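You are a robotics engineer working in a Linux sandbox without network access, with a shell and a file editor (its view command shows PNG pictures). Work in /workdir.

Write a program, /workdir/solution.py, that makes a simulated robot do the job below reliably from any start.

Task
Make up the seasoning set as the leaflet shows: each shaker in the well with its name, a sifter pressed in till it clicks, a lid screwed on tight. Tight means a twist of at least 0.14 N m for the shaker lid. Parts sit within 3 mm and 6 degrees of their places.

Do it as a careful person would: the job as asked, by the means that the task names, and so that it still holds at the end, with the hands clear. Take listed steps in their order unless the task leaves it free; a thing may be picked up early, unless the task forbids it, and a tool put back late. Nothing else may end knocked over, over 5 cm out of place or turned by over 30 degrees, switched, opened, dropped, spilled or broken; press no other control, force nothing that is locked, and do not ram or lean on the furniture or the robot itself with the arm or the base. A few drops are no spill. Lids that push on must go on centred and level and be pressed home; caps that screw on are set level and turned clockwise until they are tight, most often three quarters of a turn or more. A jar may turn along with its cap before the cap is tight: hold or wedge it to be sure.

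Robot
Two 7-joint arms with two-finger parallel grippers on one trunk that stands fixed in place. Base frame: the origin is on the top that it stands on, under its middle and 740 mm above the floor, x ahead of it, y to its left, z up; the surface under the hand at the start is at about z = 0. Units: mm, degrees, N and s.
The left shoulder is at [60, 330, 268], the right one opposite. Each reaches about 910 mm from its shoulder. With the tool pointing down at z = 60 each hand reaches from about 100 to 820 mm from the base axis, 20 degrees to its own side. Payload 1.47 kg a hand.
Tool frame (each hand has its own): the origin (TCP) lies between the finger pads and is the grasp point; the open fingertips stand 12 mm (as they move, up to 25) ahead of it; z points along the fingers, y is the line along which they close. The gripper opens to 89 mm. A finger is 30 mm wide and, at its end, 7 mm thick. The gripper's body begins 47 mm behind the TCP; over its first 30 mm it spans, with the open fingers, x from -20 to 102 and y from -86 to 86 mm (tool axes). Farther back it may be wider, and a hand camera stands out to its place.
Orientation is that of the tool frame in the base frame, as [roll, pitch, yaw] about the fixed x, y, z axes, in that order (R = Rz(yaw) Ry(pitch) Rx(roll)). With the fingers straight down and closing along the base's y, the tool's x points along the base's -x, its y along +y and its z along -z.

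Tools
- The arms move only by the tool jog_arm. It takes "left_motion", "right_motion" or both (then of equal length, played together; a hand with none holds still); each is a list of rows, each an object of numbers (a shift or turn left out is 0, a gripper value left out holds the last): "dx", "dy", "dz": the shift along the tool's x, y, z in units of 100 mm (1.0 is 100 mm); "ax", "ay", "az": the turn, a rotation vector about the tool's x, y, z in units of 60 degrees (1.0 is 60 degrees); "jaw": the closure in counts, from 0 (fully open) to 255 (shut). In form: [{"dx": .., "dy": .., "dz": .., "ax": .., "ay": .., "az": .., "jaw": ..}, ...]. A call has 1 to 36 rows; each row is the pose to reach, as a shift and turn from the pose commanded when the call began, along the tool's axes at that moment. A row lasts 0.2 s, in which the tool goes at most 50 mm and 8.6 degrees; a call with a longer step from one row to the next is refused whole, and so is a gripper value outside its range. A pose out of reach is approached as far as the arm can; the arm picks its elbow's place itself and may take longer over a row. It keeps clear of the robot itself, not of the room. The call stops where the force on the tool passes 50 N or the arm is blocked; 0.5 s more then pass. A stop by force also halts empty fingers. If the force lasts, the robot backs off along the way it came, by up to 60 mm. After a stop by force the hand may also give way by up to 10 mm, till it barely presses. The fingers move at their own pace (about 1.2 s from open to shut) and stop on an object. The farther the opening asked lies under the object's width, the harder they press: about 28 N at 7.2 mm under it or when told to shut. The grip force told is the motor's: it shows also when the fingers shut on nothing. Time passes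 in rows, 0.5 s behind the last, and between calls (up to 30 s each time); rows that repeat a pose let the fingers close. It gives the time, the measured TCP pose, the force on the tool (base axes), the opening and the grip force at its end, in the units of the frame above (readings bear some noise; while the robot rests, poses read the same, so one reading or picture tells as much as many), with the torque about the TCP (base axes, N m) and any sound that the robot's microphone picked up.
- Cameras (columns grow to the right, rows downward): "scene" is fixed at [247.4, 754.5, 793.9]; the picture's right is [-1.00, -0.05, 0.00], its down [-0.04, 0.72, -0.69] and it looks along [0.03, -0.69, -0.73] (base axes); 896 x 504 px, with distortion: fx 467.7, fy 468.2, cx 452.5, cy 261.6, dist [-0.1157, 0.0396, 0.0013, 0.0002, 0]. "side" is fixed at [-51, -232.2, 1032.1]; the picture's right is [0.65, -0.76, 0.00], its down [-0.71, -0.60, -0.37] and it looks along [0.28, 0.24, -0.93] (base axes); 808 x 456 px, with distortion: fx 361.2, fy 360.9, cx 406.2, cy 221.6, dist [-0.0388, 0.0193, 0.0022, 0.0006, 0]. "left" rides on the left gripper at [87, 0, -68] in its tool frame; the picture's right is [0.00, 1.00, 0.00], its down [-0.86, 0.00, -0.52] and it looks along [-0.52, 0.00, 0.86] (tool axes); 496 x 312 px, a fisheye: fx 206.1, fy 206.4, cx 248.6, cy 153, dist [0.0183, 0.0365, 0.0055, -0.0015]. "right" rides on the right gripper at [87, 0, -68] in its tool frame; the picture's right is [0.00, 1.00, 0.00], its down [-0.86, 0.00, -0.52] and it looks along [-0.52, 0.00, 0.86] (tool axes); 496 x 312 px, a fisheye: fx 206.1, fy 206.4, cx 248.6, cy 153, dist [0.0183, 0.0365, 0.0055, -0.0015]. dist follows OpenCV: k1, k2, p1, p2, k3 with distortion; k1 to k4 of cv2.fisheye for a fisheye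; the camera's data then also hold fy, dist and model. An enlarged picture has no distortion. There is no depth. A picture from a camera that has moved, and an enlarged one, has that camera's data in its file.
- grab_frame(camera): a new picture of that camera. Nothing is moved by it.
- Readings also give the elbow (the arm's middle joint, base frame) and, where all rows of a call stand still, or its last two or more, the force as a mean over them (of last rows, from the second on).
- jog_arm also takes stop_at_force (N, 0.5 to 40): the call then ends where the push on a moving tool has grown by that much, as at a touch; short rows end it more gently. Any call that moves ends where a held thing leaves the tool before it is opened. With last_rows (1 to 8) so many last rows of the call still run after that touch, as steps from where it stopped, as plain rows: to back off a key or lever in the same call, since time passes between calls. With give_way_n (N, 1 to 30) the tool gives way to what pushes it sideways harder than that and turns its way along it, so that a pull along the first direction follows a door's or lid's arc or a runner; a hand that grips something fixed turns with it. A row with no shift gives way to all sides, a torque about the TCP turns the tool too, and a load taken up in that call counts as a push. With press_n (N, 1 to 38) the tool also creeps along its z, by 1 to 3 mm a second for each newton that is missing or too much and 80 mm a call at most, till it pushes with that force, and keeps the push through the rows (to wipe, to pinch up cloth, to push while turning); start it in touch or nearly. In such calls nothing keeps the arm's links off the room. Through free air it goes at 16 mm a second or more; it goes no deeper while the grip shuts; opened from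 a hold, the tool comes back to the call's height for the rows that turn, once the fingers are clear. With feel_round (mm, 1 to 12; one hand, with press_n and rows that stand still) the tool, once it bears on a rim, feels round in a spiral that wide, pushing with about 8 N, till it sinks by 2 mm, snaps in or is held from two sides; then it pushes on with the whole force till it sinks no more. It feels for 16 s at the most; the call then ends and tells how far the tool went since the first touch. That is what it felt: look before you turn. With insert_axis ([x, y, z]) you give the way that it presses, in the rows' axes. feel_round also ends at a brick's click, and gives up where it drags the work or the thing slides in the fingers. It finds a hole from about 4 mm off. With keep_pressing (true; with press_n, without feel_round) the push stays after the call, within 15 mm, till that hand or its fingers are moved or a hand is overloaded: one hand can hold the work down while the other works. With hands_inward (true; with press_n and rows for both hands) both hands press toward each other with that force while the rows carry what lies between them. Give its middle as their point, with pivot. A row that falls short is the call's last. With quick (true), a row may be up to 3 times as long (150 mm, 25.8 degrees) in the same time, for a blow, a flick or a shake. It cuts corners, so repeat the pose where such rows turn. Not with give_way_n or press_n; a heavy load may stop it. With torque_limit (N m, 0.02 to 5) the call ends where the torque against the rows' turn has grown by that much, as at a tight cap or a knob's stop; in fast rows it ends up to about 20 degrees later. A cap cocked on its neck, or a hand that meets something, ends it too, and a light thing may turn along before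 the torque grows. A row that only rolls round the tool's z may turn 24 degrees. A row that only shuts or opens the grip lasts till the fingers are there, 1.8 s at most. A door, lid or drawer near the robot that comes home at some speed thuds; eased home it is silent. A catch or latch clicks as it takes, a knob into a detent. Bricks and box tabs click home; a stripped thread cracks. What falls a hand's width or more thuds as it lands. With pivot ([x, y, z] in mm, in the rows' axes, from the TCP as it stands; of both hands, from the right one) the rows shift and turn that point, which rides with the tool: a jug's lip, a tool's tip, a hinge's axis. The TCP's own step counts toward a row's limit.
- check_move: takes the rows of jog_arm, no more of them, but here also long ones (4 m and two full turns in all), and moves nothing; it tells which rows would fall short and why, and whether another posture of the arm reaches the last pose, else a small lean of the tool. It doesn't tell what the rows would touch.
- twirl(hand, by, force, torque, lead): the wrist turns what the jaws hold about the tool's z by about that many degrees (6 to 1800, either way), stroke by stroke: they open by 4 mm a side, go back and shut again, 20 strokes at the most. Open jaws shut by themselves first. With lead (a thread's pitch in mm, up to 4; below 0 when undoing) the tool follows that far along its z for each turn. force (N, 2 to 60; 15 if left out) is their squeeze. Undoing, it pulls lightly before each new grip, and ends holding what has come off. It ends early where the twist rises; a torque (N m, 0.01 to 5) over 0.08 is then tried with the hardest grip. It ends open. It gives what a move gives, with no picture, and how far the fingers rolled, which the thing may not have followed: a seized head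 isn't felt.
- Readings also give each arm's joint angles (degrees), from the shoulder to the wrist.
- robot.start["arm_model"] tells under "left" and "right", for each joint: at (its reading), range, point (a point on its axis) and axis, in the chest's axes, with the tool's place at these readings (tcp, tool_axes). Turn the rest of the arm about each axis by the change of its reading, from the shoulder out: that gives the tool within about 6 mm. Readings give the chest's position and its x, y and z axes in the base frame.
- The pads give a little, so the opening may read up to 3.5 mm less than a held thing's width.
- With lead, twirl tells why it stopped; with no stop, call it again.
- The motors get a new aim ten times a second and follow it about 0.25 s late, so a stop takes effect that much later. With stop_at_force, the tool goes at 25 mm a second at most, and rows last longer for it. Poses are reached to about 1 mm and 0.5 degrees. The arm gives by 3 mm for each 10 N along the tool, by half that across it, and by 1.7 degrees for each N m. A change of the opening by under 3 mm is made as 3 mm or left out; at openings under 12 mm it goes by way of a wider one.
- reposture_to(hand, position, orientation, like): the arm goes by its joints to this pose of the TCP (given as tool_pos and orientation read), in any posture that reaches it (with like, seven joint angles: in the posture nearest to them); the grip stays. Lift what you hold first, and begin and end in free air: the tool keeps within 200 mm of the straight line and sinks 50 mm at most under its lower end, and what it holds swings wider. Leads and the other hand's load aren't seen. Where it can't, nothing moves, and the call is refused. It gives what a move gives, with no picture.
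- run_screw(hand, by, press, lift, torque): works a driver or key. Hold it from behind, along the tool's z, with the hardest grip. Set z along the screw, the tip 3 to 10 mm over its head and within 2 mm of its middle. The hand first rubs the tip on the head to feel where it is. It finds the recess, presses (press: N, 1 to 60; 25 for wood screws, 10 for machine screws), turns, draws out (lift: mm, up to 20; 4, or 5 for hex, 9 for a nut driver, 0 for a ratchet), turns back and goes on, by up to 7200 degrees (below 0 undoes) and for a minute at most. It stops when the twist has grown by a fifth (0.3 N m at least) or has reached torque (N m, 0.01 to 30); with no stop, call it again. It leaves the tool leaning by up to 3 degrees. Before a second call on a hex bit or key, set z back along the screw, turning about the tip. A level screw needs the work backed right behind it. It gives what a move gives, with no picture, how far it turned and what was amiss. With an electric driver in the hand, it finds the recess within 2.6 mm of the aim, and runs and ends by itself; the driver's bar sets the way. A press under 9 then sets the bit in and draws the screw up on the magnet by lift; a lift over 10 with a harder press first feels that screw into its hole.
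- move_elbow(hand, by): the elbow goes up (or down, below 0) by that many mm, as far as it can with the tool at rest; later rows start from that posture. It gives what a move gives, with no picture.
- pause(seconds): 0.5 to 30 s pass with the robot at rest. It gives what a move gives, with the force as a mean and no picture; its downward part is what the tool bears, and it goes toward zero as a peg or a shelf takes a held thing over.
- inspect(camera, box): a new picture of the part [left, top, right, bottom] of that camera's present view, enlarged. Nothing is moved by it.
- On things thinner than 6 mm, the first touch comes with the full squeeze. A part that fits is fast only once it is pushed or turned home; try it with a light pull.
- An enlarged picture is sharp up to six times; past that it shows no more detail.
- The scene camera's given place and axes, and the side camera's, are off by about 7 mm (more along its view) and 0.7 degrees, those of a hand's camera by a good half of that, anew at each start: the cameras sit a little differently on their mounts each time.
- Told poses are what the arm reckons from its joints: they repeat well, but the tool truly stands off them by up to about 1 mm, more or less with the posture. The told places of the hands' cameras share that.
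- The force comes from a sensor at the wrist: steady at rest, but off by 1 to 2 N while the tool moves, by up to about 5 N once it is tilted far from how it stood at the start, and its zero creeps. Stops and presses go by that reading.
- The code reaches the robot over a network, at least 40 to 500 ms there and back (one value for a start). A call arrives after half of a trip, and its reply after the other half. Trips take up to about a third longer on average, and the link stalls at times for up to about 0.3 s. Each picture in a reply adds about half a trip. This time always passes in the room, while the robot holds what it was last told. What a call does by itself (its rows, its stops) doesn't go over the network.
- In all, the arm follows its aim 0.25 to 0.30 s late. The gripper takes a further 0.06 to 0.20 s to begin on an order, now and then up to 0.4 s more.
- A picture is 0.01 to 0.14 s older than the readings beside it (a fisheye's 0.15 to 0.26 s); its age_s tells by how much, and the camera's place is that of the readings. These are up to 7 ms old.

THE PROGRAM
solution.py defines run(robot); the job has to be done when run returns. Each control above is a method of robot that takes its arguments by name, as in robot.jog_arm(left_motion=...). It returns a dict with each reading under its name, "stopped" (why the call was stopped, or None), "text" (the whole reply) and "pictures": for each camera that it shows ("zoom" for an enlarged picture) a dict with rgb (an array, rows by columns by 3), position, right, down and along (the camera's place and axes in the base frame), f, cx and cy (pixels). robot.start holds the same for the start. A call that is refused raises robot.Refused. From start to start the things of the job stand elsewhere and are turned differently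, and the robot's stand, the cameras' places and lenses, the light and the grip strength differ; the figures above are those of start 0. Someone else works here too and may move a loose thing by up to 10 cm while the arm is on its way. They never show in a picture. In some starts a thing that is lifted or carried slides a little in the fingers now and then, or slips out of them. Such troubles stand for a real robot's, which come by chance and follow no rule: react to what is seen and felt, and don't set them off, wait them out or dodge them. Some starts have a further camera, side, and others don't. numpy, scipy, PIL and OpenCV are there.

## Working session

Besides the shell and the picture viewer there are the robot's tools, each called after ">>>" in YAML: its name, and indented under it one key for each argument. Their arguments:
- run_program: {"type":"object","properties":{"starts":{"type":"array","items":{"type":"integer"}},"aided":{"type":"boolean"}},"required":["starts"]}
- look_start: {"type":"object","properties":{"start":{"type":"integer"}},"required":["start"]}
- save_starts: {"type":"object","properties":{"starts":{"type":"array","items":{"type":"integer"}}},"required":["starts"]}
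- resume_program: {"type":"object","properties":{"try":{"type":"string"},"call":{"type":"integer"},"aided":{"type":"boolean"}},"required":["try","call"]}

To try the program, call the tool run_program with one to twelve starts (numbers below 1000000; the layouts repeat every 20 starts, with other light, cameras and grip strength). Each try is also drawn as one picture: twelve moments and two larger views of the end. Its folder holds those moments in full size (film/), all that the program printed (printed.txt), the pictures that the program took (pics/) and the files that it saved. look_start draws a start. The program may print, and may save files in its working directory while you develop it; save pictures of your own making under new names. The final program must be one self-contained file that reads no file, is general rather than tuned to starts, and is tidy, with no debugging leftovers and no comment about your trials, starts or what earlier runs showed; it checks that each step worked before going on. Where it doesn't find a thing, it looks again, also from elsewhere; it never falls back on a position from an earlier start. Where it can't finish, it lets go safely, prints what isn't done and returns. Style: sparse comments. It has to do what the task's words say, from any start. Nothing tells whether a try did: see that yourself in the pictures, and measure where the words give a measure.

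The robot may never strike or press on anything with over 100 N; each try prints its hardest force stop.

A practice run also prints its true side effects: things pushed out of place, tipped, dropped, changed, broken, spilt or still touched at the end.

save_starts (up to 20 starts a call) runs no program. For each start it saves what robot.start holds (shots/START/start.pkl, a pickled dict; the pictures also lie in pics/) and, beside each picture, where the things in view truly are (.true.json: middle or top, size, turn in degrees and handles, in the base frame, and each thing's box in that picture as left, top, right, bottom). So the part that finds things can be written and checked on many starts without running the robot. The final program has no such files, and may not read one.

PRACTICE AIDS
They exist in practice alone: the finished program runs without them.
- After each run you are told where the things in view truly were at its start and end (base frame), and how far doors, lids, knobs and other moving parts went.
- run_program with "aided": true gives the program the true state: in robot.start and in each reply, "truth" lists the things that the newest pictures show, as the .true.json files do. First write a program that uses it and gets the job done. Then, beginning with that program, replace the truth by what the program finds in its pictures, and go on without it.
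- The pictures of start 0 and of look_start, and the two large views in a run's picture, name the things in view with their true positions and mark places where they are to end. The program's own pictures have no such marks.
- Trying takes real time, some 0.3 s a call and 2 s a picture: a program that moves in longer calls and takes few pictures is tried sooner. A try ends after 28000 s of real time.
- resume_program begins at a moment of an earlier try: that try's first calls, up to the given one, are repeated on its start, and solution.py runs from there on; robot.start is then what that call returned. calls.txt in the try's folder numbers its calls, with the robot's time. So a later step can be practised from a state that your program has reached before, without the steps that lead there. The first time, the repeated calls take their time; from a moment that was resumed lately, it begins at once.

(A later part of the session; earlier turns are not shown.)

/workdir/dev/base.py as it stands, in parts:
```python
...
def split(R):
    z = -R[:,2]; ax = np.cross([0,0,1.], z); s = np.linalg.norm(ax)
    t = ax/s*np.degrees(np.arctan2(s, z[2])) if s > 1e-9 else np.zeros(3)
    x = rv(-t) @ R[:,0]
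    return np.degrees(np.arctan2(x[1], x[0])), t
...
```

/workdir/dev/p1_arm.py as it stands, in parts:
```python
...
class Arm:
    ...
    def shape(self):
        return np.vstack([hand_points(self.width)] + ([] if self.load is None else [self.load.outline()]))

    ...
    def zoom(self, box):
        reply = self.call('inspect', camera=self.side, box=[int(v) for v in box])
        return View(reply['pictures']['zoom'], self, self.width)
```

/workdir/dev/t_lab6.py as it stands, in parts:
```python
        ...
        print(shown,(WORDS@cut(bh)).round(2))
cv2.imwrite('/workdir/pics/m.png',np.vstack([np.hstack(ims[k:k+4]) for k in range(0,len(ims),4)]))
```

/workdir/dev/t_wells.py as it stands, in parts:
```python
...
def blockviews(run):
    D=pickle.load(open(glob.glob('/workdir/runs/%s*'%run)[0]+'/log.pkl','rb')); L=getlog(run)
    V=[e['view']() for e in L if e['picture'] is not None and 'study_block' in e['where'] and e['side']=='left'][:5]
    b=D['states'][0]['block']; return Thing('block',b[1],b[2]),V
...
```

>>> run_program:
  starts: [310,311,312,313,314,315,316,317,318,319]

```text
start 310: the program ran to its end; ended at 1261 s after 670 calls; force stops 0; side effects: none; picture: runs/030_start310/film.png
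truly, at the start (base frame, mm): seasoning block middle [299.0, 193.0, 15.0], turned -85.0 degrees; garlic shaker middle [337.0, 568.0, 46.0], turned -1.0 degrees; paprika shaker middle [274.0, 473.0, 46.0], turned 14.0 degrees; basil shaker middle [391.0, 391.0, 46.0], turned -75.0 degrees; pepper shaker middle [348.0, 502.0, 46.0], turned -68.0 degrees; sifter middle [253.0, -43.0, 16.0], turned 90.0 degrees; sifter middle [253.0, -218.0, 16.0], turned -115.0 degrees; sifter middle [311.0, -50.0, 16.0], turned 155.0 degrees; sifter middle [328.0, -166.0, 16.0], turned 37.0 degrees; shaker lid middle [181.0, -221.0, 10.0], turned -76.0 degrees; shaker lid middle [400.0, -112.0, 20.0], turned 156.0 degrees; shaker lid middle [390.0, -7.0, 20.0], turned 176.0 degrees; shaker lid middle [386.0, -230.0, 19.0], turned -91.0 degrees; lid board middle [325.0, -115.0, 5.0], turned -90.0 degrees; seasoning set leaflet middle [571.0, 238.0, 133.0], turned -83.0 degrees; shaker board middle [320.0, 480.0, 5.0], turned -90.0 degrees
truly, at the end (base frame, mm): seasoning block middle [299.0, 193.0, 15.0], turned -85.0 degrees; garlic shaker middle [300.0, 306.0, 46.0], turned 96.0 degrees; paprika shaker middle [307.0, 231.0, 46.0], turned -173.0 degrees; basil shaker middle [315.0, 157.0, 46.0], turned 4.0 degrees; pepper shaker middle [322.0, 82.0, 46.0], turned -84.0 degrees; sifter middle [307.0, 231.0, 81.0], turned 22.0 degrees; sifter middle [322.0, 82.0, 81.0], turned -143.0 degrees; sifter middle [300.0, 306.0, 81.0], turned -24.0 degrees; sifter middle [315.0, 157.0, 81.0], turned -175.0 degrees; shaker lid middle [315.0, 157.0, 80.0], turned -128.0 degrees; shaker lid middle [300.0, 306.0, 80.0], turned -2.0 degrees; shaker lid middle [307.0, 231.0, 80.0], turned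 120.0 degrees; shaker lid middle [322.0, 82.0, 80.0], turned -172.0 degrees; shaker board middle [320.0, 480.0, 5.0], turned -90.0 degrees; basil plant middle [625.0, -411.0, 125.0], turned -90.0 degrees; lid board middle [325.0, -115.0, 5.0], turned -90.0 degrees
the lid is not where it was thought to be
the lid is not where it was thought to be
the lid is not where it was thought to be
the lid is not where it was thought to be

start 311: the program ran to its end; ended at 2082 s after 1313 calls; force stops 0; side effects: none; picture: runs/030_start311/film.png
truly, at the start (base frame, mm): seasoning block middle [299.0, 97.0, 15.0], turned -91.0 degrees; garlic shaker middle [355.0, 450.0, 46.0], turned -151.0 degrees; paprika shaker middle [247.0, 532.0, 21.0], turned -154.0 degrees; basil shaker middle [398.0, 314.0, 46.0], turned 62.0 degrees; pepper shaker middle [294.0, 305.0, 46.0], turned 41.0 degrees; sifter middle [253.0, -143.0, 16.0], turned 90.0 degrees; sifter middle [248.0, -254.0, 16.0], turned 86.0 degrees; sifter middle [325.0, -143.0, 16.0], turned 90.0 degrees; sifter middle [325.0, -215.0, 16.0], turned 90.0 degrees; shaker lid middle [183.0, -321.0, 10.0], turned -171.0 degrees; shaker lid middle [274.0, -336.0, 16.0], turned 117.0 degrees; shaker lid middle [383.0, -139.0, 20.0], turned -33.0 degrees; shaker lid middle [398.0, -334.0, 17.0], turned -154.0 degrees; seasoning set leaflet middle [567.0, 153.0, 133.0], turned -89.0 degrees; lid board middle [325.0, -215.0, 5.0], turned -90.0 degrees; shaker board middle [320.0, 380.0, 5.0], turned -90.0 degrees
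truly, at the end (base frame, mm): seasoning block middle [299.0, 97.0, 15.0], turned -91.0 degrees; garlic shaker middle [313.0, 210.0, 46.0], turned -1.0 degrees; paprika shaker middle [312.0, 135.0, 46.0], turned 179.0 degrees; basil shaker middle [397.0, 289.0, 31.0], turned 95.0 degrees; pepper shaker middle [309.0, -15.0, 46.0], turned 178.0 degrees; sifter middle [312.0, 135.0, 81.0], turned 59.0 degrees; sifter middle [309.0, -15.0, 81.0], turned -121.0 degrees; sifter middle [313.0, 210.0, 81.0], turned 104.0 degrees; sifter middle [441.0, 131.0, 6.0], turned -147.0 degrees; shaker lid middle [183.0, -321.0, 10.0], turned -171.0 degrees; shaker lid middle [309.0, -15.0, 80.0], turned -148.0 degrees; shaker lid middle [313.0, 210.0, 80.0], turned -9.0 degrees; shaker lid middle [312.0, 135.0, 80.0], turned 77.0 degrees; lid board middle [325.0, -215.0, 5.0], turned -90.0 degrees; shaker board middle [320.0, 380.0, 5.0], turned -90.0 degrees; basil plant middle [625.0, -511.0, 125.0], turned -90.0 degrees
the sifter did not go in
the sifter did not go in
the sifter has slipped out of the fingers
the sifter is not where it was thought to be
the lid is not where it was thought to be
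the lid is not where it was thought to be
the sifter is not where it was thought to be
the sifter is not where it was thought to be
the place for the basil sifter was not where it had been
the place for the basil sifter was not where it had been
the sifter did not go in
the lid is not where it was thought to be
the place for the basil sifter was not where it had been
the place for the basil sifter was not where it had been
the place for the basil sifter was not where it had been
the sifter has slipped out of the fingers
the place for the basil sifter was not where it had been
the sifter has slipped out of the fingers
the fingers did not get round the sifter
the sifter has been moved
the place for the basil sifter was not where it had been
the place for the basil sifter was not where it had been
the place for the basil sifter was not where it had been
the place for the basil sifter was not where it had been
the place for the basil sifter was not where it had been
the place for the basil sifter was not where it had been
the sifter has slipped out of the fingers
the place for the basil sifter was not where it had been
the sifter has slipped out of the fingers
not done: the basil sifter
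not done: the basil lid

start 312: the program ran to its end; ended at 1487 s after 705 calls; force stops 0; side effects: none; picture: runs/030_start312/film.png
truly, at the start (base frame, mm): seasoning block middle [319.0, 53.0, 15.0], turned -88.0 degrees; garlic shaker middle [383.0, 406.0, 46.0], turned 80.0 degrees; paprika shaker middle [472.0, 244.0, 29.0], turned 89.0 degrees; basil shaker middle [364.0, 330.0, 46.0], turned 82.0 degrees; pepper shaker middle [279.0, 252.0, 46.0], turned 123.0 degrees; sifter middle [253.0, -193.0, 16.0], turned 90.0 degrees; sifter middle [253.0, -265.0, 16.0], turned 90.0 degrees; sifter middle [346.0, -149.0, 12.0], turned -168.0 degrees; sifter middle [326.0, -362.0, 16.0], turned 1.0 degrees; shaker lid middle [188.0, -308.0, 10.0], turned -109.0 degrees; shaker lid middle [414.0, -334.0, 20.0], turned 45.0 degrees; shaker lid middle [419.0, -237.0, 20.0], turned 54.0 degrees; shaker lid middle [334.0, -295.0, 20.0], turned -152.0 degrees; seasoning set leaflet middle [582.0, 44.0, 133.0], turned -95.0 degrees; lid board middle [325.0, -265.0, 5.0], turned -90.0 degrees; basil plant middle [625.0, -561.0, 125.0], turned -90.0 degrees
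truly, at the end (base frame, mm): seasoning block middle [319.0, 53.0, 15.0], turned -88.0 degrees; garlic shaker middle [326.0, 166.0, 46.0], turned 2.0 degrees; paprika shaker middle [329.0, 91.0, 46.0], turned 92.0 degrees; basil shaker middle [333.0, 16.0, 46.0], turned -176.0 degrees; pepper shaker middle [336.0, -59.0, 46.0], turned 92.0 degrees; sifter middle [326.0, 166.0, 81.0], turned 33.0 degrees; sifter middle [333.0, 16.0, 81.0], turned 64.0 degrees; sifter middle [336.0, -59.0, 81.0], turned -29.0 degrees; sifter middle [329.0, 91.0, 81.0], turned -58.0 degrees; shaker lid middle [336.0, -59.0, 80.0], turned 172.0 degrees; shaker lid middle [333.0, 16.0, 80.0], turned -24.0 degrees; shaker lid middle [326.0, 166.0, 80.0], turned -27.0 degrees; shaker lid middle [329.0, 91.0, 80.0], turned -92.0 degrees; lid board middle [325.0, -265.0, 5.0], turned -90.0 degrees; shaker board middle [320.0, 330.0, 5.0], turned -90.0 degrees; basil plant middle [625.0, -561.0, 125.0], turned -90.0 degrees
the basil has slipped out of the fingers

start 313: the program ran to its end; ended at 1426 s after 697 calls; force stops 0; side effects: none; picture: runs/030_start313/film.png
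truly, at the start (base frame, mm): seasoning block middle [259.0, 155.0, 15.0], turned -93.0 degrees; garlic shaker middle [417.0, 511.0, 21.0], turned 93.0 degrees; paprika shaker middle [203.0, 575.0, 21.0], turned 0.0 degrees; basil shaker middle [299.0, 354.0, 46.0], turned 113.0 degrees; pepper shaker middle [259.0, 464.0, 46.0], turned -101.0 degrees; sifter middle [80.0, 10.0, 6.0], turned -82.0 degrees; sifter middle [203.0, -165.0, 16.0], turned 90.0 degrees; sifter middle [292.0, -78.0, 16.0], turned -77.0 degrees; sifter middle [285.0, -142.0, 16.0], turned -134.0 degrees; shaker lid middle [169.0, -241.0, 20.0], turned -156.0 degrees; shaker lid middle [271.0, -254.0, 20.0], turned 161.0 degrees; shaker lid middle [378.0, -80.0, 20.0], turned 80.0 degrees; shaker lid middle [362.0, -214.0, 20.0], turned 100.0 degrees; seasoning set leaflet middle [513.0, 227.0, 133.0], turned -83.0 degrees; lid board middle [275.0, -165.0, 5.0], turned -90.0 degrees; shaker board middle [270.0, 430.0, 5.0], turned -90.0 degrees
truly, at the end (base frame, mm): seasoning block middle [259.0, 155.0, 15.0], turned -93.0 degrees; garlic shaker middle [278.0, 266.0, 46.0], turned 88.0 degrees; paprika shaker middle [273.0, 192.0, 46.0], turned 88.0 degrees; basil shaker middle [269.0, 117.0, 46.0], turned -93.0 degrees; pepper shaker middle [264.0, 42.0, 46.0], turned 178.0 degrees; sifter middle [264.0, 42.0, 81.0], turned -152.0 degrees; sifter middle [269.0, 117.0, 81.0], turned -155.0 degrees; sifter middle [278.0, 266.0, 81.0], turned 178.0 degrees; sifter middle [273.0, 192.0, 81.0], turned -137.0 degrees; shaker lid middle [264.0, 42.0, 80.0], turned 164.0 degrees; shaker lid middle [269.0, 117.0, 80.0], turned -168.0 degrees; shaker lid middle [278.0, 266.0, 80.0], turned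 -165.0 degrees; shaker lid middle [273.0, 192.0, 80.0], turned 107.0 degrees; basil plant middle [575.0, -461.0, 125.0], turned -90.0 degrees; shaker board middle [270.0, 430.0, 5.0], turned -90.0 degrees; lid board middle [275.0, -165.0, 5.0], turned -90.0 degrees

start 314: the program ran to its end; ended at 1217 s after 613 calls; force stops 0; side effects: none; picture: runs/030_start314/film.png
truly, at the start (base frame, mm): seasoning block middle [312.0, 105.0, 15.0], turned -84.0 degrees; garlic shaker middle [388.0, 464.0, 46.0], turned -91.0 degrees; paprika shaker middle [281.0, 423.0, 46.0], turned 113.0 degrees; basil shaker middle [424.0, 389.0, 43.0], turned -44.0 degrees; pepper shaker middle [268.0, 358.0, 46.0], turned -92.0 degrees; sifter middle [253.0, -143.0, 16.0], turned 90.0 degrees; sifter middle [253.0, -215.0, 16.0], turned 90.0 degrees; sifter middle [367.0, -212.0, 16.0], turned -143.0 degrees; sifter middle [289.0, -288.0, 16.0], turned -93.0 degrees; shaker lid middle [228.0, -294.0, 20.0], turned 30.0 degrees; shaker lid middle [434.0, -209.0, 20.0], turned -61.0 degrees; shaker lid middle [313.0, -119.0, 20.0], turned 96.0 degrees; shaker lid middle [420.0, -330.0, 17.0], turned -146.0 degrees; seasoning set leaflet middle [564.0, 96.0, 133.0], turned -89.0 degrees; lid board middle [325.0, -215.0, 5.0], turned -90.0 degrees; basil plant middle [625.0, -511.0, 125.0], turned -90.0 degrees
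truly, at the end (base frame, mm): seasoning block middle [312.0, 105.0, 15.0], turned -84.0 degrees; garlic shaker middle [312.0, 218.0, 46.0], turned 98.0 degrees; paprika shaker middle [320.0, 144.0, 46.0], turned 7.0 degrees; basil shaker middle [328.0, 69.0, 46.0], turned -84.0 degrees; pepper shaker middle [336.0, -6.0, 46.0], turned 5.0 degrees; sifter middle [312.0, 218.0, 81.0], turned -142.0 degrees; sifter middle [336.0, -6.0, 81.0], turned -116.0 degrees; sifter middle [320.0, 144.0, 81.0], turned -158.0 degrees; sifter middle [328.0, 69.0, 81.0], turned 66.0 degrees; shaker lid middle [328.0, 69.0, 80.0], turned -143.0 degrees; shaker lid middle [320.0, 144.0, 80.0], turned -145.0 degrees; shaker lid middle [312.0, 218.0, 80.0], turned -59.0 degrees; shaker lid middle [336.0, -6.0, 80.0], turned -56.0 degrees; lid board middle [325.0, -215.0, 5.0], turned -90.0 degrees; shaker board middle [313.0, 405.0, 5.0], turned -88.0 degrees; basil plant middle [625.0, -511.0, 125.0], turned -90.0 degrees
a shaker's label is not readable
the sifter did not go in

start 315: the program ran to its end; ended at 1754 s after 1120 calls; force stops 0; side effects: none; picture: runs/030_start315/film.png
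truly, at the start (base frame, mm): seasoning block middle [305.0, 90.0, 15.0], turned -90.0 degrees; garlic shaker middle [429.0, 268.0, 21.0], turned -55.0 degrees; paprika shaker middle [254.0, 418.0, 46.0], turned -115.0 degrees; basil shaker middle [317.0, 333.0, 46.0], turned 79.0 degrees; pepper shaker middle [249.0, 528.0, 21.0], turned 97.0 degrees; sifter middle [253.0, -143.0, 16.0], turned 90.0 degrees; sifter middle [265.0, -249.0, 16.0], turned 94.0 degrees; sifter middle [306.0, -171.0, 16.0], turned 180.0 degrees; sifter middle [428.0, -302.0, 16.0], turned -18.0 degrees; shaker lid middle [199.0, -311.0, 15.0], turned 53.0 degrees; shaker lid middle [325.0, -319.0, 20.0], turned 147.0 degrees; shaker lid middle [403.0, -96.0, 17.0], turned 24.0 degrees; shaker lid middle [444.0, -191.0, 17.0], turned 67.0 degrees; seasoning set leaflet middle [582.0, 120.0, 133.0], turned -91.0 degrees; lid board middle [325.0, -215.0, 5.0], turned -90.0 degrees; shaker board middle [305.0, 394.0, 5.0], turned -81.0 degrees
truly, at the end (base frame, mm): seasoning block middle [305.0, 90.0, 15.0], turned -90.0 degrees; garlic shaker middle [317.0, 203.0, 46.0], turned 0.0 degrees; paprika shaker middle [317.0, 128.0, 46.0], turned 0.0 degrees; basil shaker middle [317.0, 53.0, 46.0], turned 90.0 degrees; pepper shaker middle [317.0, -22.0, 46.0], turned 1.0 degrees; sifter middle [317.0, 203.0, 81.0], turned -90.0 degrees; sifter middle [317.0, 128.0, 81.0], turned 105.0 degrees; sifter middle [317.0, 53.0, 81.0], turned -73.0 degrees; sifter middle [317.0, -22.0, 81.0], turned 106.0 degrees; shaker lid middle [317.0, -22.0, 80.0], turned 86.0 degrees; shaker lid middle [317.0, 128.0, 80.0], turned 148.0 degrees; shaker lid middle [317.0, 203.0, 80.0], turned 112.0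 degrees; shaker lid middle [317.0, 53.0, 80.0], turned 75.0 degrees; lid board middle [325.0, -215.0, 5.0], turned -90.0 degrees; shaker board middle [305.0, 394.0, 5.0], turned -81.0 degrees; basil plant middle [625.0, -511.0, 125.0], turned -90.0 degrees
the shaker is not where it was thought to be
the shaker is not where it was thought to be
the shaker is not where it was thought to be
the shaker is not where it was thought to be
the paprika has slipped out of the fingers
the shaker is not where it was thought to be
the shaker is not where it was thought to be
the shaker is not where it was thought to be
the shaker is not where it was thought to be
the shaker is not where it was thought to be
the left arm finds no way to [304. 176. 136.]
the left arm finds no way to [304. 176. 136.]
the left arm finds no way to [304. 176. 136.]
the left arm finds no way to [304. 176. 136.]
the sifter did not go in

start 316: the program ran to its end; ended at 1188 s after 614 calls; force stops 0; side effects: none; picture: runs/030_start316/film.png
truly, at the start (base frame, mm): seasoning block middle [314.0, 195.0, 15.0], turned -88.0 degrees; garlic shaker middle [410.0, 399.0, 46.0], turned -35.0 degrees; paprika shaker middle [254.0, 547.0, 46.0], turned -57.0 degrees; basil shaker middle [339.0, 449.0, 46.0], turned -114.0 degrees; pepper shaker middle [274.0, 434.0, 46.0], turned -94.0 degrees; sifter middle [253.0, -43.0, 16.0], turned 90.0 degrees; sifter middle [253.0, -115.0, 16.0], turned 90.0 degrees; sifter middle [391.0, -172.0, 16.0], turned -173.0 degrees; sifter middle [325.0, -115.0, 16.0], turned 90.0 degrees; shaker lid middle [205.0, -194.0, 17.0], turned -177.0 degrees; shaker lid middle [281.0, -171.0, 20.0], turned 14.0 degrees; shaker lid middle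 [390.0, -16.0, 20.0], turned 24.0 degrees; shaker lid middle [322.0, -31.0, 20.0], turned 87.0 degrees; seasoning set leaflet middle [574.0, 272.0, 133.0], turned -90.0 degrees; lid board middle [325.0, -115.0, 5.0], turned -90.0 degrees; shaker board middle [320.0, 480.0, 5.0], turned -90.0 degrees
truly, at the end (base frame, mm): seasoning block middle [314.0, 195.0, 15.0], turned -88.0 degrees; garlic shaker middle [322.0, 307.0, 46.0], turned -176.0 degrees; paprika shaker middle [325.0, 232.0, 46.0], turned -177.0 degrees; basil shaker middle [327.0, 157.0, 46.0], turned -87.0 degrees; pepper shaker middle [330.0, 82.0, 46.0], turned -177.0 degrees; sifter middle [327.0, 157.0, 81.0], turned 107.0 degrees; sifter middle [325.0, 232.0, 81.0], turned 138.0 degrees; sifter middle [330.0, 82.0, 81.0], turned -102.0 degrees; sifter middle [322.0, 307.0, 81.0], turned 169.0 degrees; shaker lid middle [330.0, 82.0, 80.0], turned -42.0 degrees; shaker lid middle [327.0, 157.0, 80.0], turned -156.0 degrees; shaker lid middle [322.0, 307.0, 80.0], turned -140.0 degrees; shaker lid middle [325.0, 232.0, 80.0], turned -70.0 degrees; shaker board middle [320.0, 480.0, 5.0], turned -90.0 degrees; basil plant middle [625.0, -411.0, 125.0], turned -90.0 degrees; lid board middle [325.0, -115.0, 5.0], turned -90.0 degrees
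the fingers did not get round the sifter
the sifter is not where it was thought to be
the sifter did not go in

start 317: the program ran to its end; ended at 1215 s after 700 calls; force stops 0; side effects: none; picture: runs/030_start317/film.png
truly, at the start (base frame, mm): seasoning block middle [255.0, 190.0, 15.0], turned -90.0 degrees; garlic shaker middle [394.0, 487.0, 37.0], turned 79.0 degrees; paprika shaker middle [218.0, 475.0, 46.0], turned 71.0 degrees; basil shaker middle [345.0, 337.0, 21.0], turned -175.0 degrees; pepper shaker middle [221.0, 400.0, 46.0], turned -18.0 degrees; sifter middle [203.0, -43.0, 16.0], turned 90.0 degrees; sifter middle [112.0, -189.0, 6.0], turned 166.0 degrees; sifter middle [282.0, -8.0, 16.0], turned -50.0 degrees; sifter middle [254.0, -140.0, 16.0], turned -74.0 degrees; shaker lid middle [187.0, -177.0, 20.0], turned 147.0 degrees; shaker lid middle [311.0, -197.0, 20.0], turned 89.0 degrees; shaker lid middle [373.0, -44.0, 20.0], turned -35.0 degrees; shaker lid middle [376.0, -143.0, 20.0], turned 106.0 degrees; seasoning set leaflet middle [511.0, 276.0, 133.0], turned -89.0 degrees; lid board middle [275.0, -115.0, 5.0], turned -90.0 degrees; shaker board middle [258.0, 479.0, 5.0], turned -83.0 degrees
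truly, at the end (base frame, mm): seasoning block middle [255.0, 190.0, 15.0], turned -90.0 degrees; garlic shaker middle [267.0, 303.0, 46.0], turned 180.0 degrees; paprika shaker middle [267.0, 228.0, 46.0], turned -179.0 degrees; basil shaker middle [267.0, 153.0, 46.0], turned -90.0 degrees; pepper shaker middle [267.0, 77.0, 46.0], turned -179.0 degrees; sifter middle [267.0, 303.0, 81.0], turned 90.0 degrees; sifter middle [267.0, 77.0, 81.0], turned -134.0 degrees; sifter middle [267.0, 228.0, 81.0], turned -164.0 degrees; sifter middle [267.0, 153.0, 81.0], turned 45.0 degrees; shaker lid middle [267.0, 153.0, 80.0], turned 44.0 degrees; shaker lid middle [267.0, 77.0, 80.0], turned -72.0 degrees; shaker lid middle [267.0, 303.0, 80.0], turned 114.0 degrees; shaker lid middle [267.0, 228.0, 80.0], turned -11.0 degrees; basil plant middle [575.0, -411.0, 125.0], turned -90.0 degrees; shaker board middle [258.0, 479.0, 5.0], turned -83.0 degrees; lid board middle [275.0, -115.0, 5.0], turned -90.0 degrees

start 318: the program ran to its end; ended at 1160 s after 603 calls; force stops 0; side effects: none; picture: runs/030_start318/film.png
truly, at the start (base frame, mm): seasoning block middle [305.0, 90.0, 15.0], turned -90.0 degrees; garlic shaker middle [349.0, 449.0, 46.0], turned 74.0 degrees; paprika shaker middle [255.0, 461.0, 46.0], turned -89.0 degrees; basil shaker middle [375.0, 304.0, 46.0], turned 30.0 degrees; pepper shaker middle [287.0, 300.0, 46.0], turned 123.0 degrees; sifter middle [253.0, -143.0, 16.0], turned 90.0 degrees; sifter middle [179.0, -295.0, 6.0], turned -90.0 degrees; sifter middle [332.0, -114.0, 16.0], turned -177.0 degrees; sifter middle [342.0, -210.0, 16.0], turned 165.0 degrees; shaker lid middle [253.0, -287.0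, 20.0], turned 90.0 degrees; shaker lid middle [357.0, -303.0, 20.0], turned -9.0 degrees; shaker lid middle [395.0, -109.0, 20.0], turned -23.0 degrees; shaker lid middle [397.0, -215.0, 20.0], turned 90.0 degrees; seasoning set leaflet middle [575.0, 171.0, 133.0], turned -78.0 degrees; lid board middle [325.0, -215.0, 5.0], turned -90.0 degrees; basil plant middle [625.0, -511.0, 125.0], turned -90.0 degrees
truly, at the end (base frame, mm): seasoning block middle [305.0, 90.0, 15.0], turned -90.0 degrees; garlic shaker middle [317.0, 202.0, 46.0], turned -179.0 degrees; paprika shaker middle [317.0, 128.0, 46.0], turned 90.0 degrees; basil shaker middle [318.0, 52.0, 46.0], turned 0.0 degrees; pepper shaker middle [317.0, -22.0, 46.0], turned -91.0 degrees; sifter middle [317.0, 128.0, 81.0], turned -120.0 degrees; sifter middle [317.0, -22.0, 81.0], turned -15.0 degrees; sifter middle [317.0, 202.0, 81.0], turned -44.0 degrees; sifter middle [318.0, 52.0, 81.0], turned -30.0 degrees; shaker lid middle [317.0, -22.0, 80.0], turned -157.0 degrees; shaker lid middle [318.0, 52.0, 80.0], turned -5.0 degrees; shaker lid middle [317.0, 202.0, 80.0], turned 141.0 degrees; shaker lid middle [317.0, 128.0, 80.0], turned 16.0 degrees; lid board middle [325.0, -215.0, 5.0], turned -90.0 degrees; shaker board middle [320.0, 380.0, 5.0], turned -90.0 degrees; basil plant middle [625.0, -511.0, 125.0], turned -90.0 degrees

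start 319: the program ran to its end; ended at 1418 s after 873 calls; force stops 0; side effects: none; picture: runs/030_start319/film.png
truly, at the start (base frame, mm): seasoning block middle [202.0, 204.0, 15.0], turned -101.0 degrees; garlic shaker middle [357.0, 506.0, 21.0], turned 162.0 degrees; paprika shaker middle [227.0, 555.0, 46.0], turned -102.0 degrees; basil shaker middle [262.0, 456.0, 46.0], turned -88.0 degrees; pepper shaker middle [167.0, 501.0, 46.0], turned 94.0 degrees; sifter middle [153.0, -43.0, 16.0], turned 90.0 degrees; sifter middle [153.0, -115.0, 16.0], turned 90.0 degrees; sifter middle [266.0, 1.0, 12.0], turned -147.0 degrees; sifter middle [242.0, -89.0, 16.0], turned 59.0 degrees; shaker lid middle [75.0, -215.0, 10.0], turned -138.0 degrees; shaker lid middle [185.0, -194.0, 20.0], turned 103.0 degrees; shaker lid middle [314.0, -107.0, 20.0], turned -155.0 degrees; shaker lid middle [333.0, -190.0, 20.0], turned -1.0 degrees; seasoning set leaflet middle [482.0, 213.0, 133.0], turned -89.0 degrees; shaker board middle [220.0, 480.0, 5.0], turned -90.0 degrees; basil plant middle [525.0, -411.0, 125.0], turned -90.0 degrees
truly, at the end (base frame, mm): seasoning block middle [202.0, 204.0, 15.0], turned -101.0 degrees; garlic shaker middle [236.0, 312.0, 46.0], turned -100.0 degrees; paprika shaker middle [222.0, 239.0, 46.0], turned 169.0 degrees; basil shaker middle [207.0, 165.0, 46.0], turned 168.0 degrees; pepper shaker middle [192.0, 91.0, 46.0], turned 81.0 degrees; sifter middle [207.0, 165.0, 81.0], turned 49.0 degrees; sifter middle [222.0, 239.0, 81.0], turned 112.0 degrees; sifter middle [192.0, 91.0, 81.0], turned 156.0 degrees; sifter middle [236.0, 312.0, 81.0], turned -160.0 degrees; shaker lid middle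 [192.0, 91.0, 80.0], turned 116.0 degrees; shaker lid middle [207.0, 165.0, 80.0], turned -7.0 degrees; shaker lid middle [222.0, 239.0, 80.0], turned -164.0 degrees; shaker lid middle [236.0, 312.0, 80.0], turned -116.0 degrees; basil plant middle [525.0, -411.0, 125.0], turned -90.0 degrees; shaker board middle [220.0, 480.0, 5.0], turned -90.0 degrees; lid board middle [225.0, -115.0, 5.0], turned -90.0 degrees
the paprika has slipped out of the fingers
the paprika has been moved
the shaker is not where it was thought to be
```

```bash
cd /workdir/runs/030_start311 && ls; ls pics | head -80 | tr '\n' ' '; sed -n 100,330p calls.txt | cut -c1-170
```

```text
calls.txt
film
film.png
pics
printed.txt
solution.py
000_left.json 000_left.png 000_right.json 000_right.png 000_scene.json 000_scene.png 000_side.json 000_side.png 011_zoom.json 011_zoom.png 012_zoom.json 012_zoom.png 018_zoom.json 018_zoom.png 019_zoom.json 019_zoom.png 026_zoom.json 026_zoom.png 027_zoom.json 027_zoom.png 032_zoom.json 032_zoom.png 033_zoom.json 033_zoom.png 040_zoom.json 040_zoom.png 041_zoom.json 041_zoom.png 047_zoom.json 047_zoom.png 048_zoom.json 048_zoom.png 056_zoom.json 056_zoom.png 061_zoom.json 061_zoom.png 066_zoom.json 066_zoom.png 070_zoom.json 070_zoom.png 075_zoom.json 075_zoom.png 091_zoom.json 091_zoom.png 092_zoom.json 092_zoom.png 099_zoom.json 099_zoom.png 1002_zoom.json 1002_zoom.png 1005_zoom.json 1005_zoom.png 100_zoom.json 100_zoom.png 1011_zoom.json 1011_zoom.png 1029_zoom.json 1029_zoom.png 1032_zoom.json 1032_zoom.png 1038_zoom.json 1038_zoom.png 1057_zoom.json 1057_zoom.png 1060_zoom.json 1060_zoom.png 1065_zoom.json 1065_zoom.png 1074_zoom.json 1074_zoom.png 1075_zoom.json 1075_zoom.png 1079_zoom.json 1079_zoom.png 107_zoom.json 107_zoom.png 1082_zoom.json 1082_zoom.png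 1086_zoom.json 1086_zoom.png 100 111.3 s reposture_to
101 113.4 s reposture_to
102 114.5 s pause
103 114.6 s inspect
104 116.8 s reposture_to
105 117.9 s pause
106 118.0 s inspect
107 120.5 s reposture_to
108 121.6 s pause
109 121.7 s inspect
110 123.4 s reposture_to
111 124.6 s reposture_to
112 125.7 s pause
113 125.8 s inspect
114 157.3 s reposture_to
115 158.8 s reposture_to
116 161.0 s reposture_to
117 162.1 s pause
118 163.5 s reposture_to
119 165.5 s reposture_to
120 166.6 s reposture_to
121 167.7 s pause
122 167.8 s inspect
123 170.4 s reposture_to
124 171.5 s pause
125 171.7 s inspect
126 174.4 s reposture_to
127 175.5 s pause
128 176.7 s jog_arm
129 176.8 s inspect
130 180.0 s jog_arm
131 181.3 s jog_arm
132 183.3 s jog_arm
133 184.7 s jog_arm
134 186.7 s reposture_to
135 188.7 s reposture_to
136 190.6 s reposture_to
137 191.7 s pause
138 191.8 s inspect
139 192.3 s inspect
140 193.9 s jog_arm
141 195.5 s jog_arm
142 196.4 s jog_arm
143 197.2 s jog_arm
144 198.3 s jog_arm
145 202.4 s jog_arm
146 203.4 s jog_arm
147 205.1 s jog_arm
148 206.9 s reposture_to
149 209.1 s reposture_to
150 210.6 s reposture_to
151 211.7 s pause
152 212.0 s inspect
153 214.7 s reposture_to
154 215.8 s pause
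155 216.0 s inspect
156 219.1 s reposture_to
157 220.2 s pause
158 221.3 s jog_arm
159 221.4 s inspect
160 224.6 s jog_arm
161 226.1 s jog_arm
162 228.1 s jog_arm
163 229.6 s jog_arm
164 231.5 s reposture_to
165 233.4 s reposture_to
166 235.2 s reposture_to
167 236.3 s pause
168 236.5 s inspect
169 237.0 s inspect
170 238.5 s jog_arm
171 240.4 s jog_arm
172 241.2 s jog_arm
173 245.6 s jog_arm
174 246.8 s jog_arm
175 248.5 s jog_arm
176 250.6 s reposture_to
177 252.6 s reposture_to
178 253.7 s pause
179 253.8 s inspect
180 256.4 s reposture_to
181 257.6 s pause
182 257.7 s inspect
183 259.6 s reposture_to
184 260.8 s pause
185 261.8 s jog_arm
186 261.9 s inspect
187 265.1 s jog_arm
188 265.9 s jog_arm
189 267.2 s jog_arm
190 269.2 s jog_arm
191 270.7 s jog_arm
192 272.2 s reposture_to
193 274.2 s reposture_to
194 276.2 s reposture_to
195 278.2 s reposture_to
196 279.3 s reposture_to
197 280.4 s pause
198 280.5 s inspect
199 281.1 s inspect
200 282.6 s jog_arm
201 284.5 s jog_arm
202 288.7 s jog_arm
203 290.0 s jog_arm
204 291.7 s jog_arm
205 294.3 s reposture_to
206 295.5 s reposture_to
207 296.9 s reposture_to
208 298.9 s reposture_to
209 300.1 s reposture_to
210 301.2 s pause
211 301.3 s inspect
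212 304.8 s reposture_to
213 305.9 s pause
214 306.0 s inspect
215 308.9 s reposture_to
216 310.8 s reposture_to
217 312.8 s reposture_to
218 313.9 s pause
219 314.9 s jog_arm
220 315.1 s inspect
221 318.2 s jog_arm
222 319.7 s jog_arm
223 321.7 s jog_arm
224 323.1 s jog_arm
225 327.1 s reposture_to
226 329.6 s reposture_to
227 330.7 s pause
228 332.9 s jog_arm
229 335.1 s jog_arm
230 336.4 s jog_arm
231 338.0 s jog_arm
232 339.2 s reposture_to
233 340.4 s reposture_to
234 342.0 s reposture_to
235 343.7 s reposture_to
236 344.8 s pause
237 344.9 s inspect
238 347.6 s reposture_to
239 348.7 s pause
240 348.8 s inspect
241 351.3 s reposture_to
242 352.4 s pause
243 353.7 s jog_arm
244 353.8 s inspect
245 356.9 s jog_arm
246 358.2 s jog_arm
247 360.2 s jog_arm
248 361.7 s jog_arm
249 363.3 s reposture_to
250 364.6 s reposture_to
251 365.9 s reposture_to
252 367.2 s reposture_to
253 368.5 s reposture_to
254 369.6 s reposture_to
255 370.7 s pause
256 370.8 s inspect
257 371.4 s inspect
258 373.0 s jog_arm
259 374.8 s jog_arm
260 375.7 s jog_arm
261 376.5 s jog_arm
262 377.4 s jog_arm
263 378.3 s jog_arm
264 379.1 s jog_arm
265 380.0 s jog_arm
266 380.9 s jog_arm
267 381.7 s jog_arm
268 385.9 s jog_arm
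269 386.9 s jog_arm
270 388.6 s jog_arm
271 392.5 s reposture_to
272 394.1 s reposture_to
273 395.8 s reposture_to
274 396.9 s pause
275 397.1 s inspect
276 398.6 s reposture_to
277 400.1 s reposture_to
278 401.2 s pause
279 401.3 s inspect
280 404.2 s reposture_to
281 405.3 s pause
282 406.1 s jog_arm
283 406.3 s inspect
284 409.4 s jog_arm
285 410.9 s jog_arm
286 412.3 s jog_arm
287 413.8 s jog_arm
288 415.1 s reposture_to
289 416.9 s reposture_to
290 418.9 s reposture_to
291 420.8 s reposture_to
292 421.6 s reposture_to
293 422.8 s pause
294 422.9 s inspect
295 423.4 s inspect
296 425.0 s jog_arm
297 426.9 s jog_arm
298 427.7 s jog_arm
299 429.4 s jog_arm
300 431.3 s jog_arm
301 432.3 s jog_arm
302 435.0 s reposture_to
303 437.5 s reposture_to
304 438.6 s pause
305 438.7 s inspect
306 439.4 s inspect
307 440.9 s jog_arm
308 442.6 s jog_arm
309 444.8 s jog_arm
310 446.1 s jog_arm
311 447.2 s jog_arm
312 448.8 s jog_arm
313 449.7 s jog_arm
314 450.5 s jog_arm
315 451.4 s jog_arm
316 452.3 s jog_arm
317 454.2 s jog_arm
318 455.9 s jog_arm
319 457.2 s jog_arm
320 458.0 s jog_arm
321 459.7 s jog_arm
322 463.6 s reposture_to
323 465.9 s reposture_to
324 468.1 s reposture_to
325 469.2 s pause
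326 469.3 s inspect
327 472.0 s reposture_to
328 473.2 s pause
329 473.3 s inspect
330 477.2 s reposture_to
```

View /workdir/runs/030_start311/film.png

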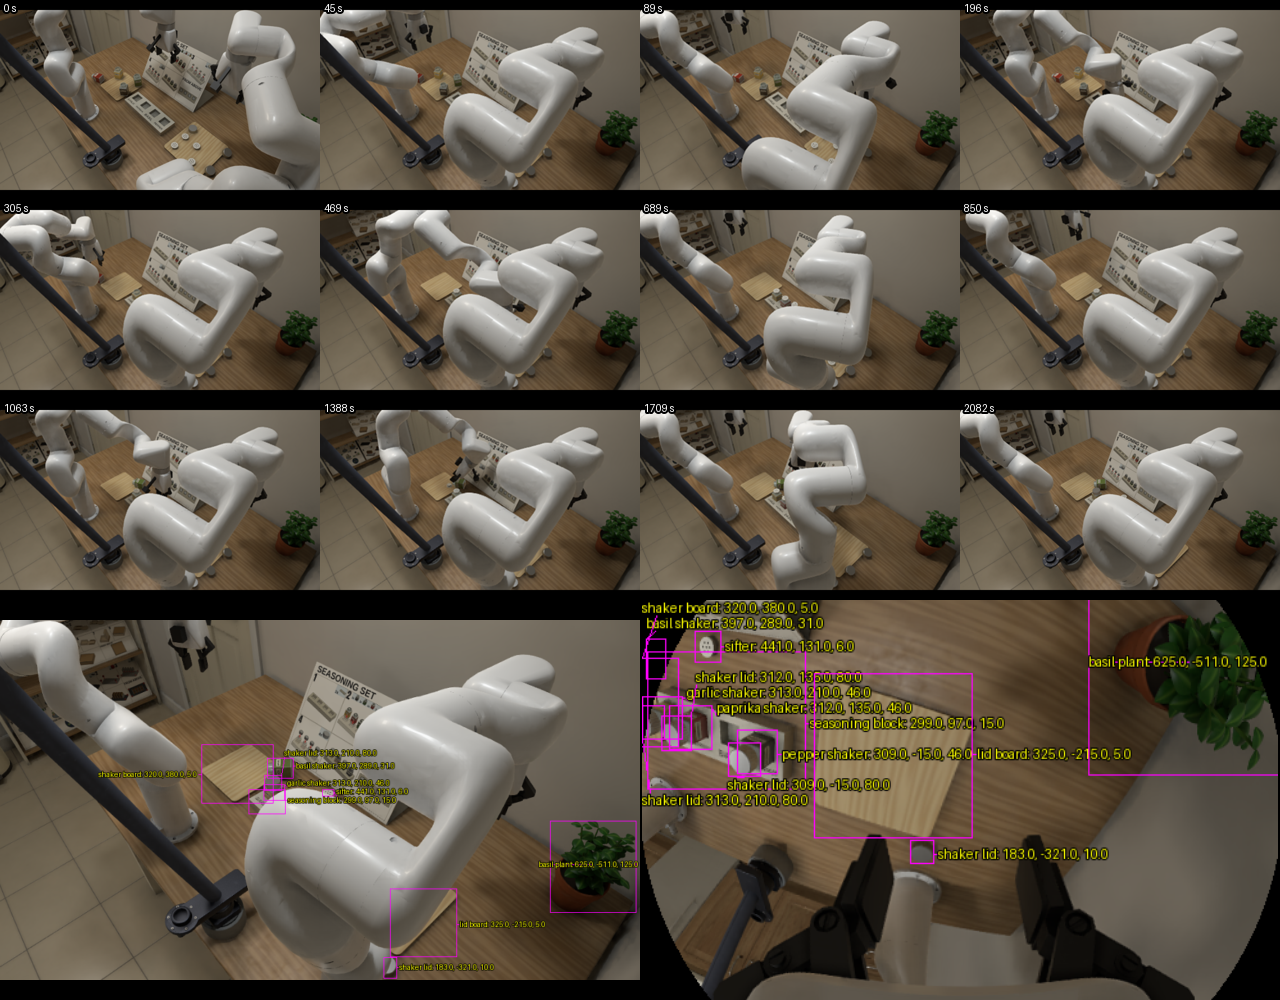

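```bash
cd /workdir/dev && cat > pm.py <<'E'
import sys,glob,os,cv2,numpy as np
run,a,b=sys.argv[1],int(sys.argv[2]),int(sys.argv[3]); n=int(sys.argv[4]) if len(sys.argv)>4 else 6; S=1260//n
fs=sorted((int(os.path.basename(f).split('_')[0]),f) for f in glob.glob(glob.glob('/workdir/runs/%s*'%run)[0]+'/pics/*zoom.png'))
ims=[]
for k,f in fs:
    if a<=k<=b:
        im=cv2.imread(f); s=S/max(im.shape[:2]); im=cv2.resize(im,None,fx=s,fy=s,interpolation=cv2.INTER_AREA); c=np.zeros((S,S,3),np.uint8); c[:im.shape[0],:im.shape[1]]=im[:S,:S]
        cv2.putText(c,str(k),(3,14),0,0.5,(0,255,255),1); ims.append(c)
ims+=[np.zeros((S,S,3),np.uint8)]*(-len(ims)%n)
cv2.imwrite('/workdir/pics/m.png',np.vstack([np.hstack(ims[k:k+n]) for k in range(0,len(ims),n)]))
E
python3 pm.py 030_start311 290 560 7; sed -n 330,470p /workdir/runs/030_start311/calls.txt | awk '{printf "%s:%s:%s ", $1,$2,substr($4,1,3)}'
```

```text
330:477.2:rep 331:478.3:pau 332:479.2:jog 333:479.3:ins 334:482.4:jog 335:483.9:jog 336:485.6:jog 337:487.0:jog 338:488.2:rep 339:489.6:rep 340:490.9:rep 341:492.2:rep 342:493.3:pau 343:493.4:ins 344:493.9:ins 345:495.5:jog 346:497.4:jog 347:498.2:jog 348:499.1:jog 349:501.3:jog 350:502.6:jog 351:503.6:jog 352:505.3:jog 353:506.1:jog 354:507.0:jog 355:507.9:jog 356:509.9:jog 357:511.6:jog 358:512.8:jog 359:513.7:jog 360:515.4:jog 361:518.0:rep 362:519.2:rep 363:521.1:rep 364:522.4:rep 365:523.5:pau 366:524.9:rep 367:526.9:rep 368:528.0:pau 369:528.1:ins 370:530.7:rep 371:531.8:pau 372:531.9:ins 373:535.2:rep 374:536.3:pau 375:537.8:jog 376:537.9:ins 377:541.1:jog 378:542.3:jog 379:543.8:jog 380:545.2:jog 381:546.7:rep 382:547.9:rep 383:549.2:rep 384:550.5:rep 385:551.6:rep 386:552.7:pau 387:552.9:ins 388:553.3:ins 389:554.8:jog 390:556.7:jog 391:558.3:jog 392:560.1:jog 393:561.2:jog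 394:563.3:rep 395:564.4:pau 396:567.0:rep 397:568.1:pau 398:569.8:jog 399:569.9:ins 400:572.6:rep 401:573.7:pau 402:573.8:ins 403:578.1:rep 404:580.5:rep 405:581.6:pau 406:581.7:ins 407:584.2:rep 408:585.4:pau 409:585.5:ins 410:594.2:rep 411:595.9:rep 412:597.1:rep 413:598.3:rep 414:599.4:pau 415:601.3:rep 416:603.9:rep 417:605.7:rep 418:606.8:pau 419:606.9:ins 420:609.0:rep 421:610.1:pau 422:610.3:ins 423:612.9:rep 424:614.2:rep 425:615.3:pau 426:615.4:ins 427:615.5:ins 428:618.0:rep 429:619.1:pau 430:619.2:ins 431:619.4:ins 432:620.5:rep 433:621.6:rep 434:622.7:pau 435:622.8:ins 436:623.0:ins 437:625.1:rep 438:627.2:rep 439:628.3:pau 440:628.4:ins 441:628.6:ins 442:630.2:rep 443:631.7:rep 444:632.8:pau 445:632.9:ins 446:633.1:ins 447:635.4:rep 448:636.5:pau 449:636.6:ins 450:636.8:ins 451:638.8:rep 452:639.9:pau 453:641.8:rep 454:643.8:rep 455:644.9:pau 456:645.0:ins 457:645.1:ins 458:646.9:rep 459:648.5:rep 460:649.6:pau 461:649.7:ins 462:649.9:ins 463:651.1:rep 464:652.2:rep 465:653.3:pau 466:653.4:ins 467:653.6:ins 468:656.0:rep 469:657.1:pau 470:657.2:ins 
```

View /workdir/pics/m.png

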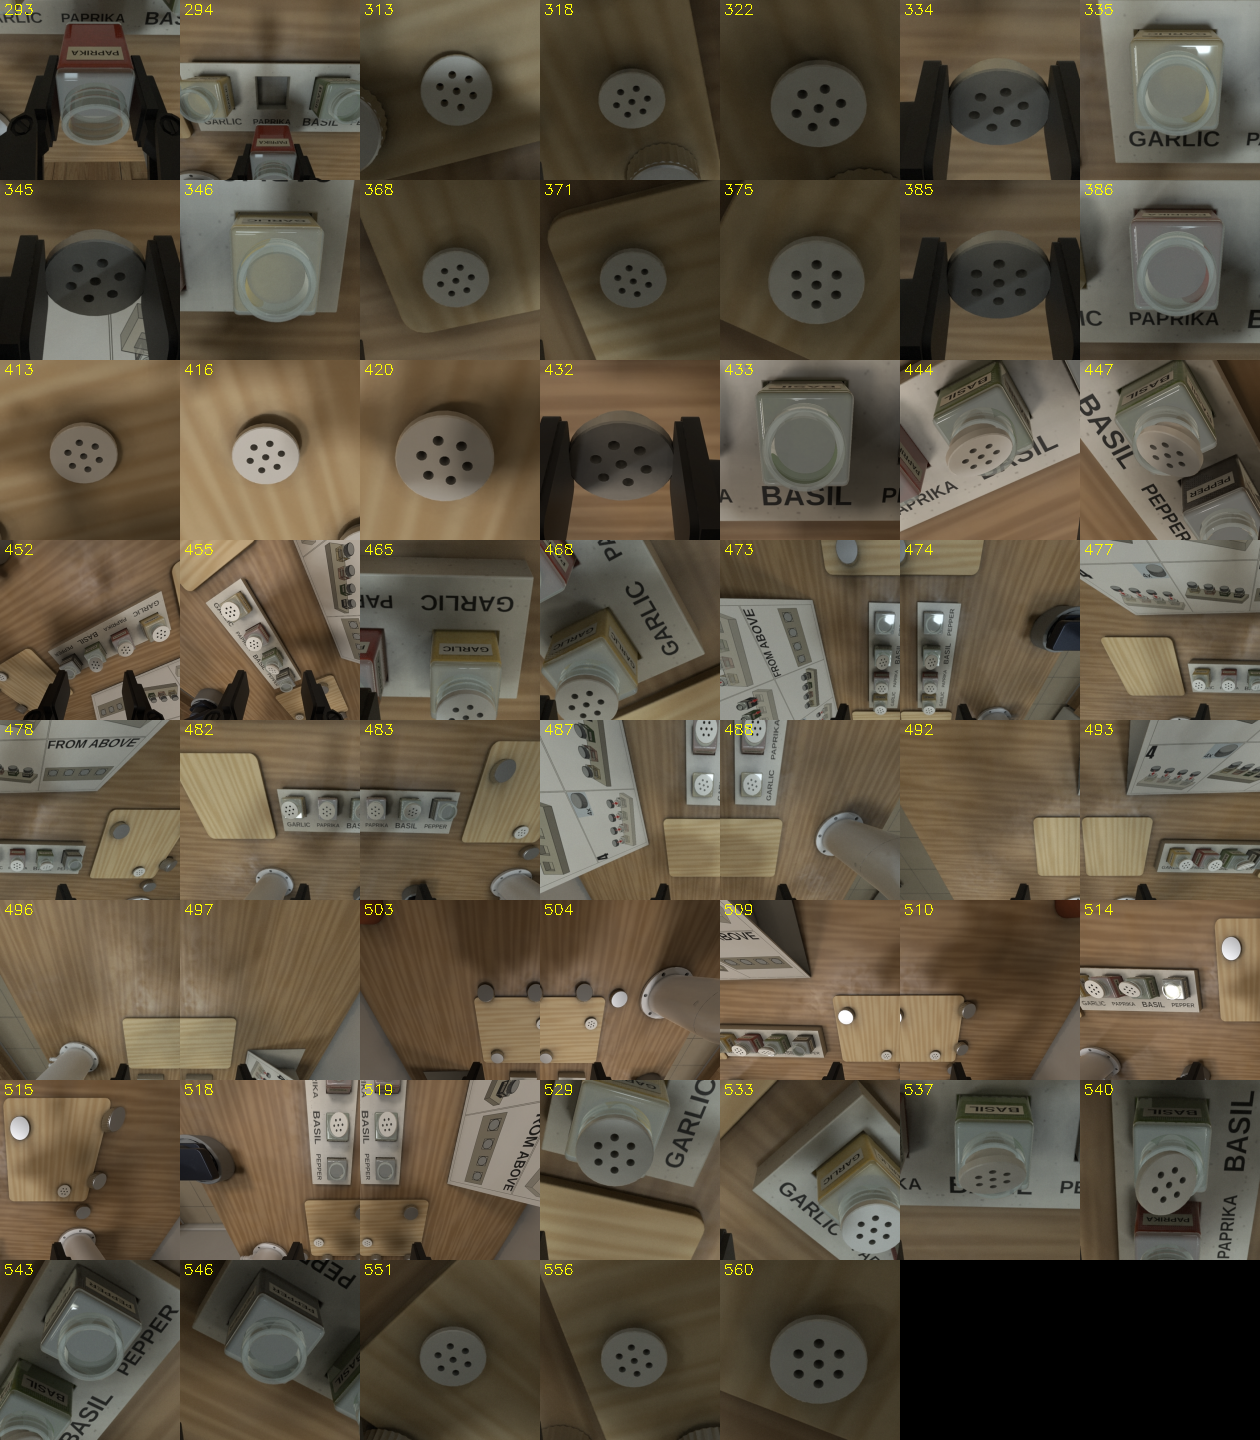

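```bash
cd /workdir/dev && python3 pm.py 030_start311 561 860 8
```

```text
(no output)
```

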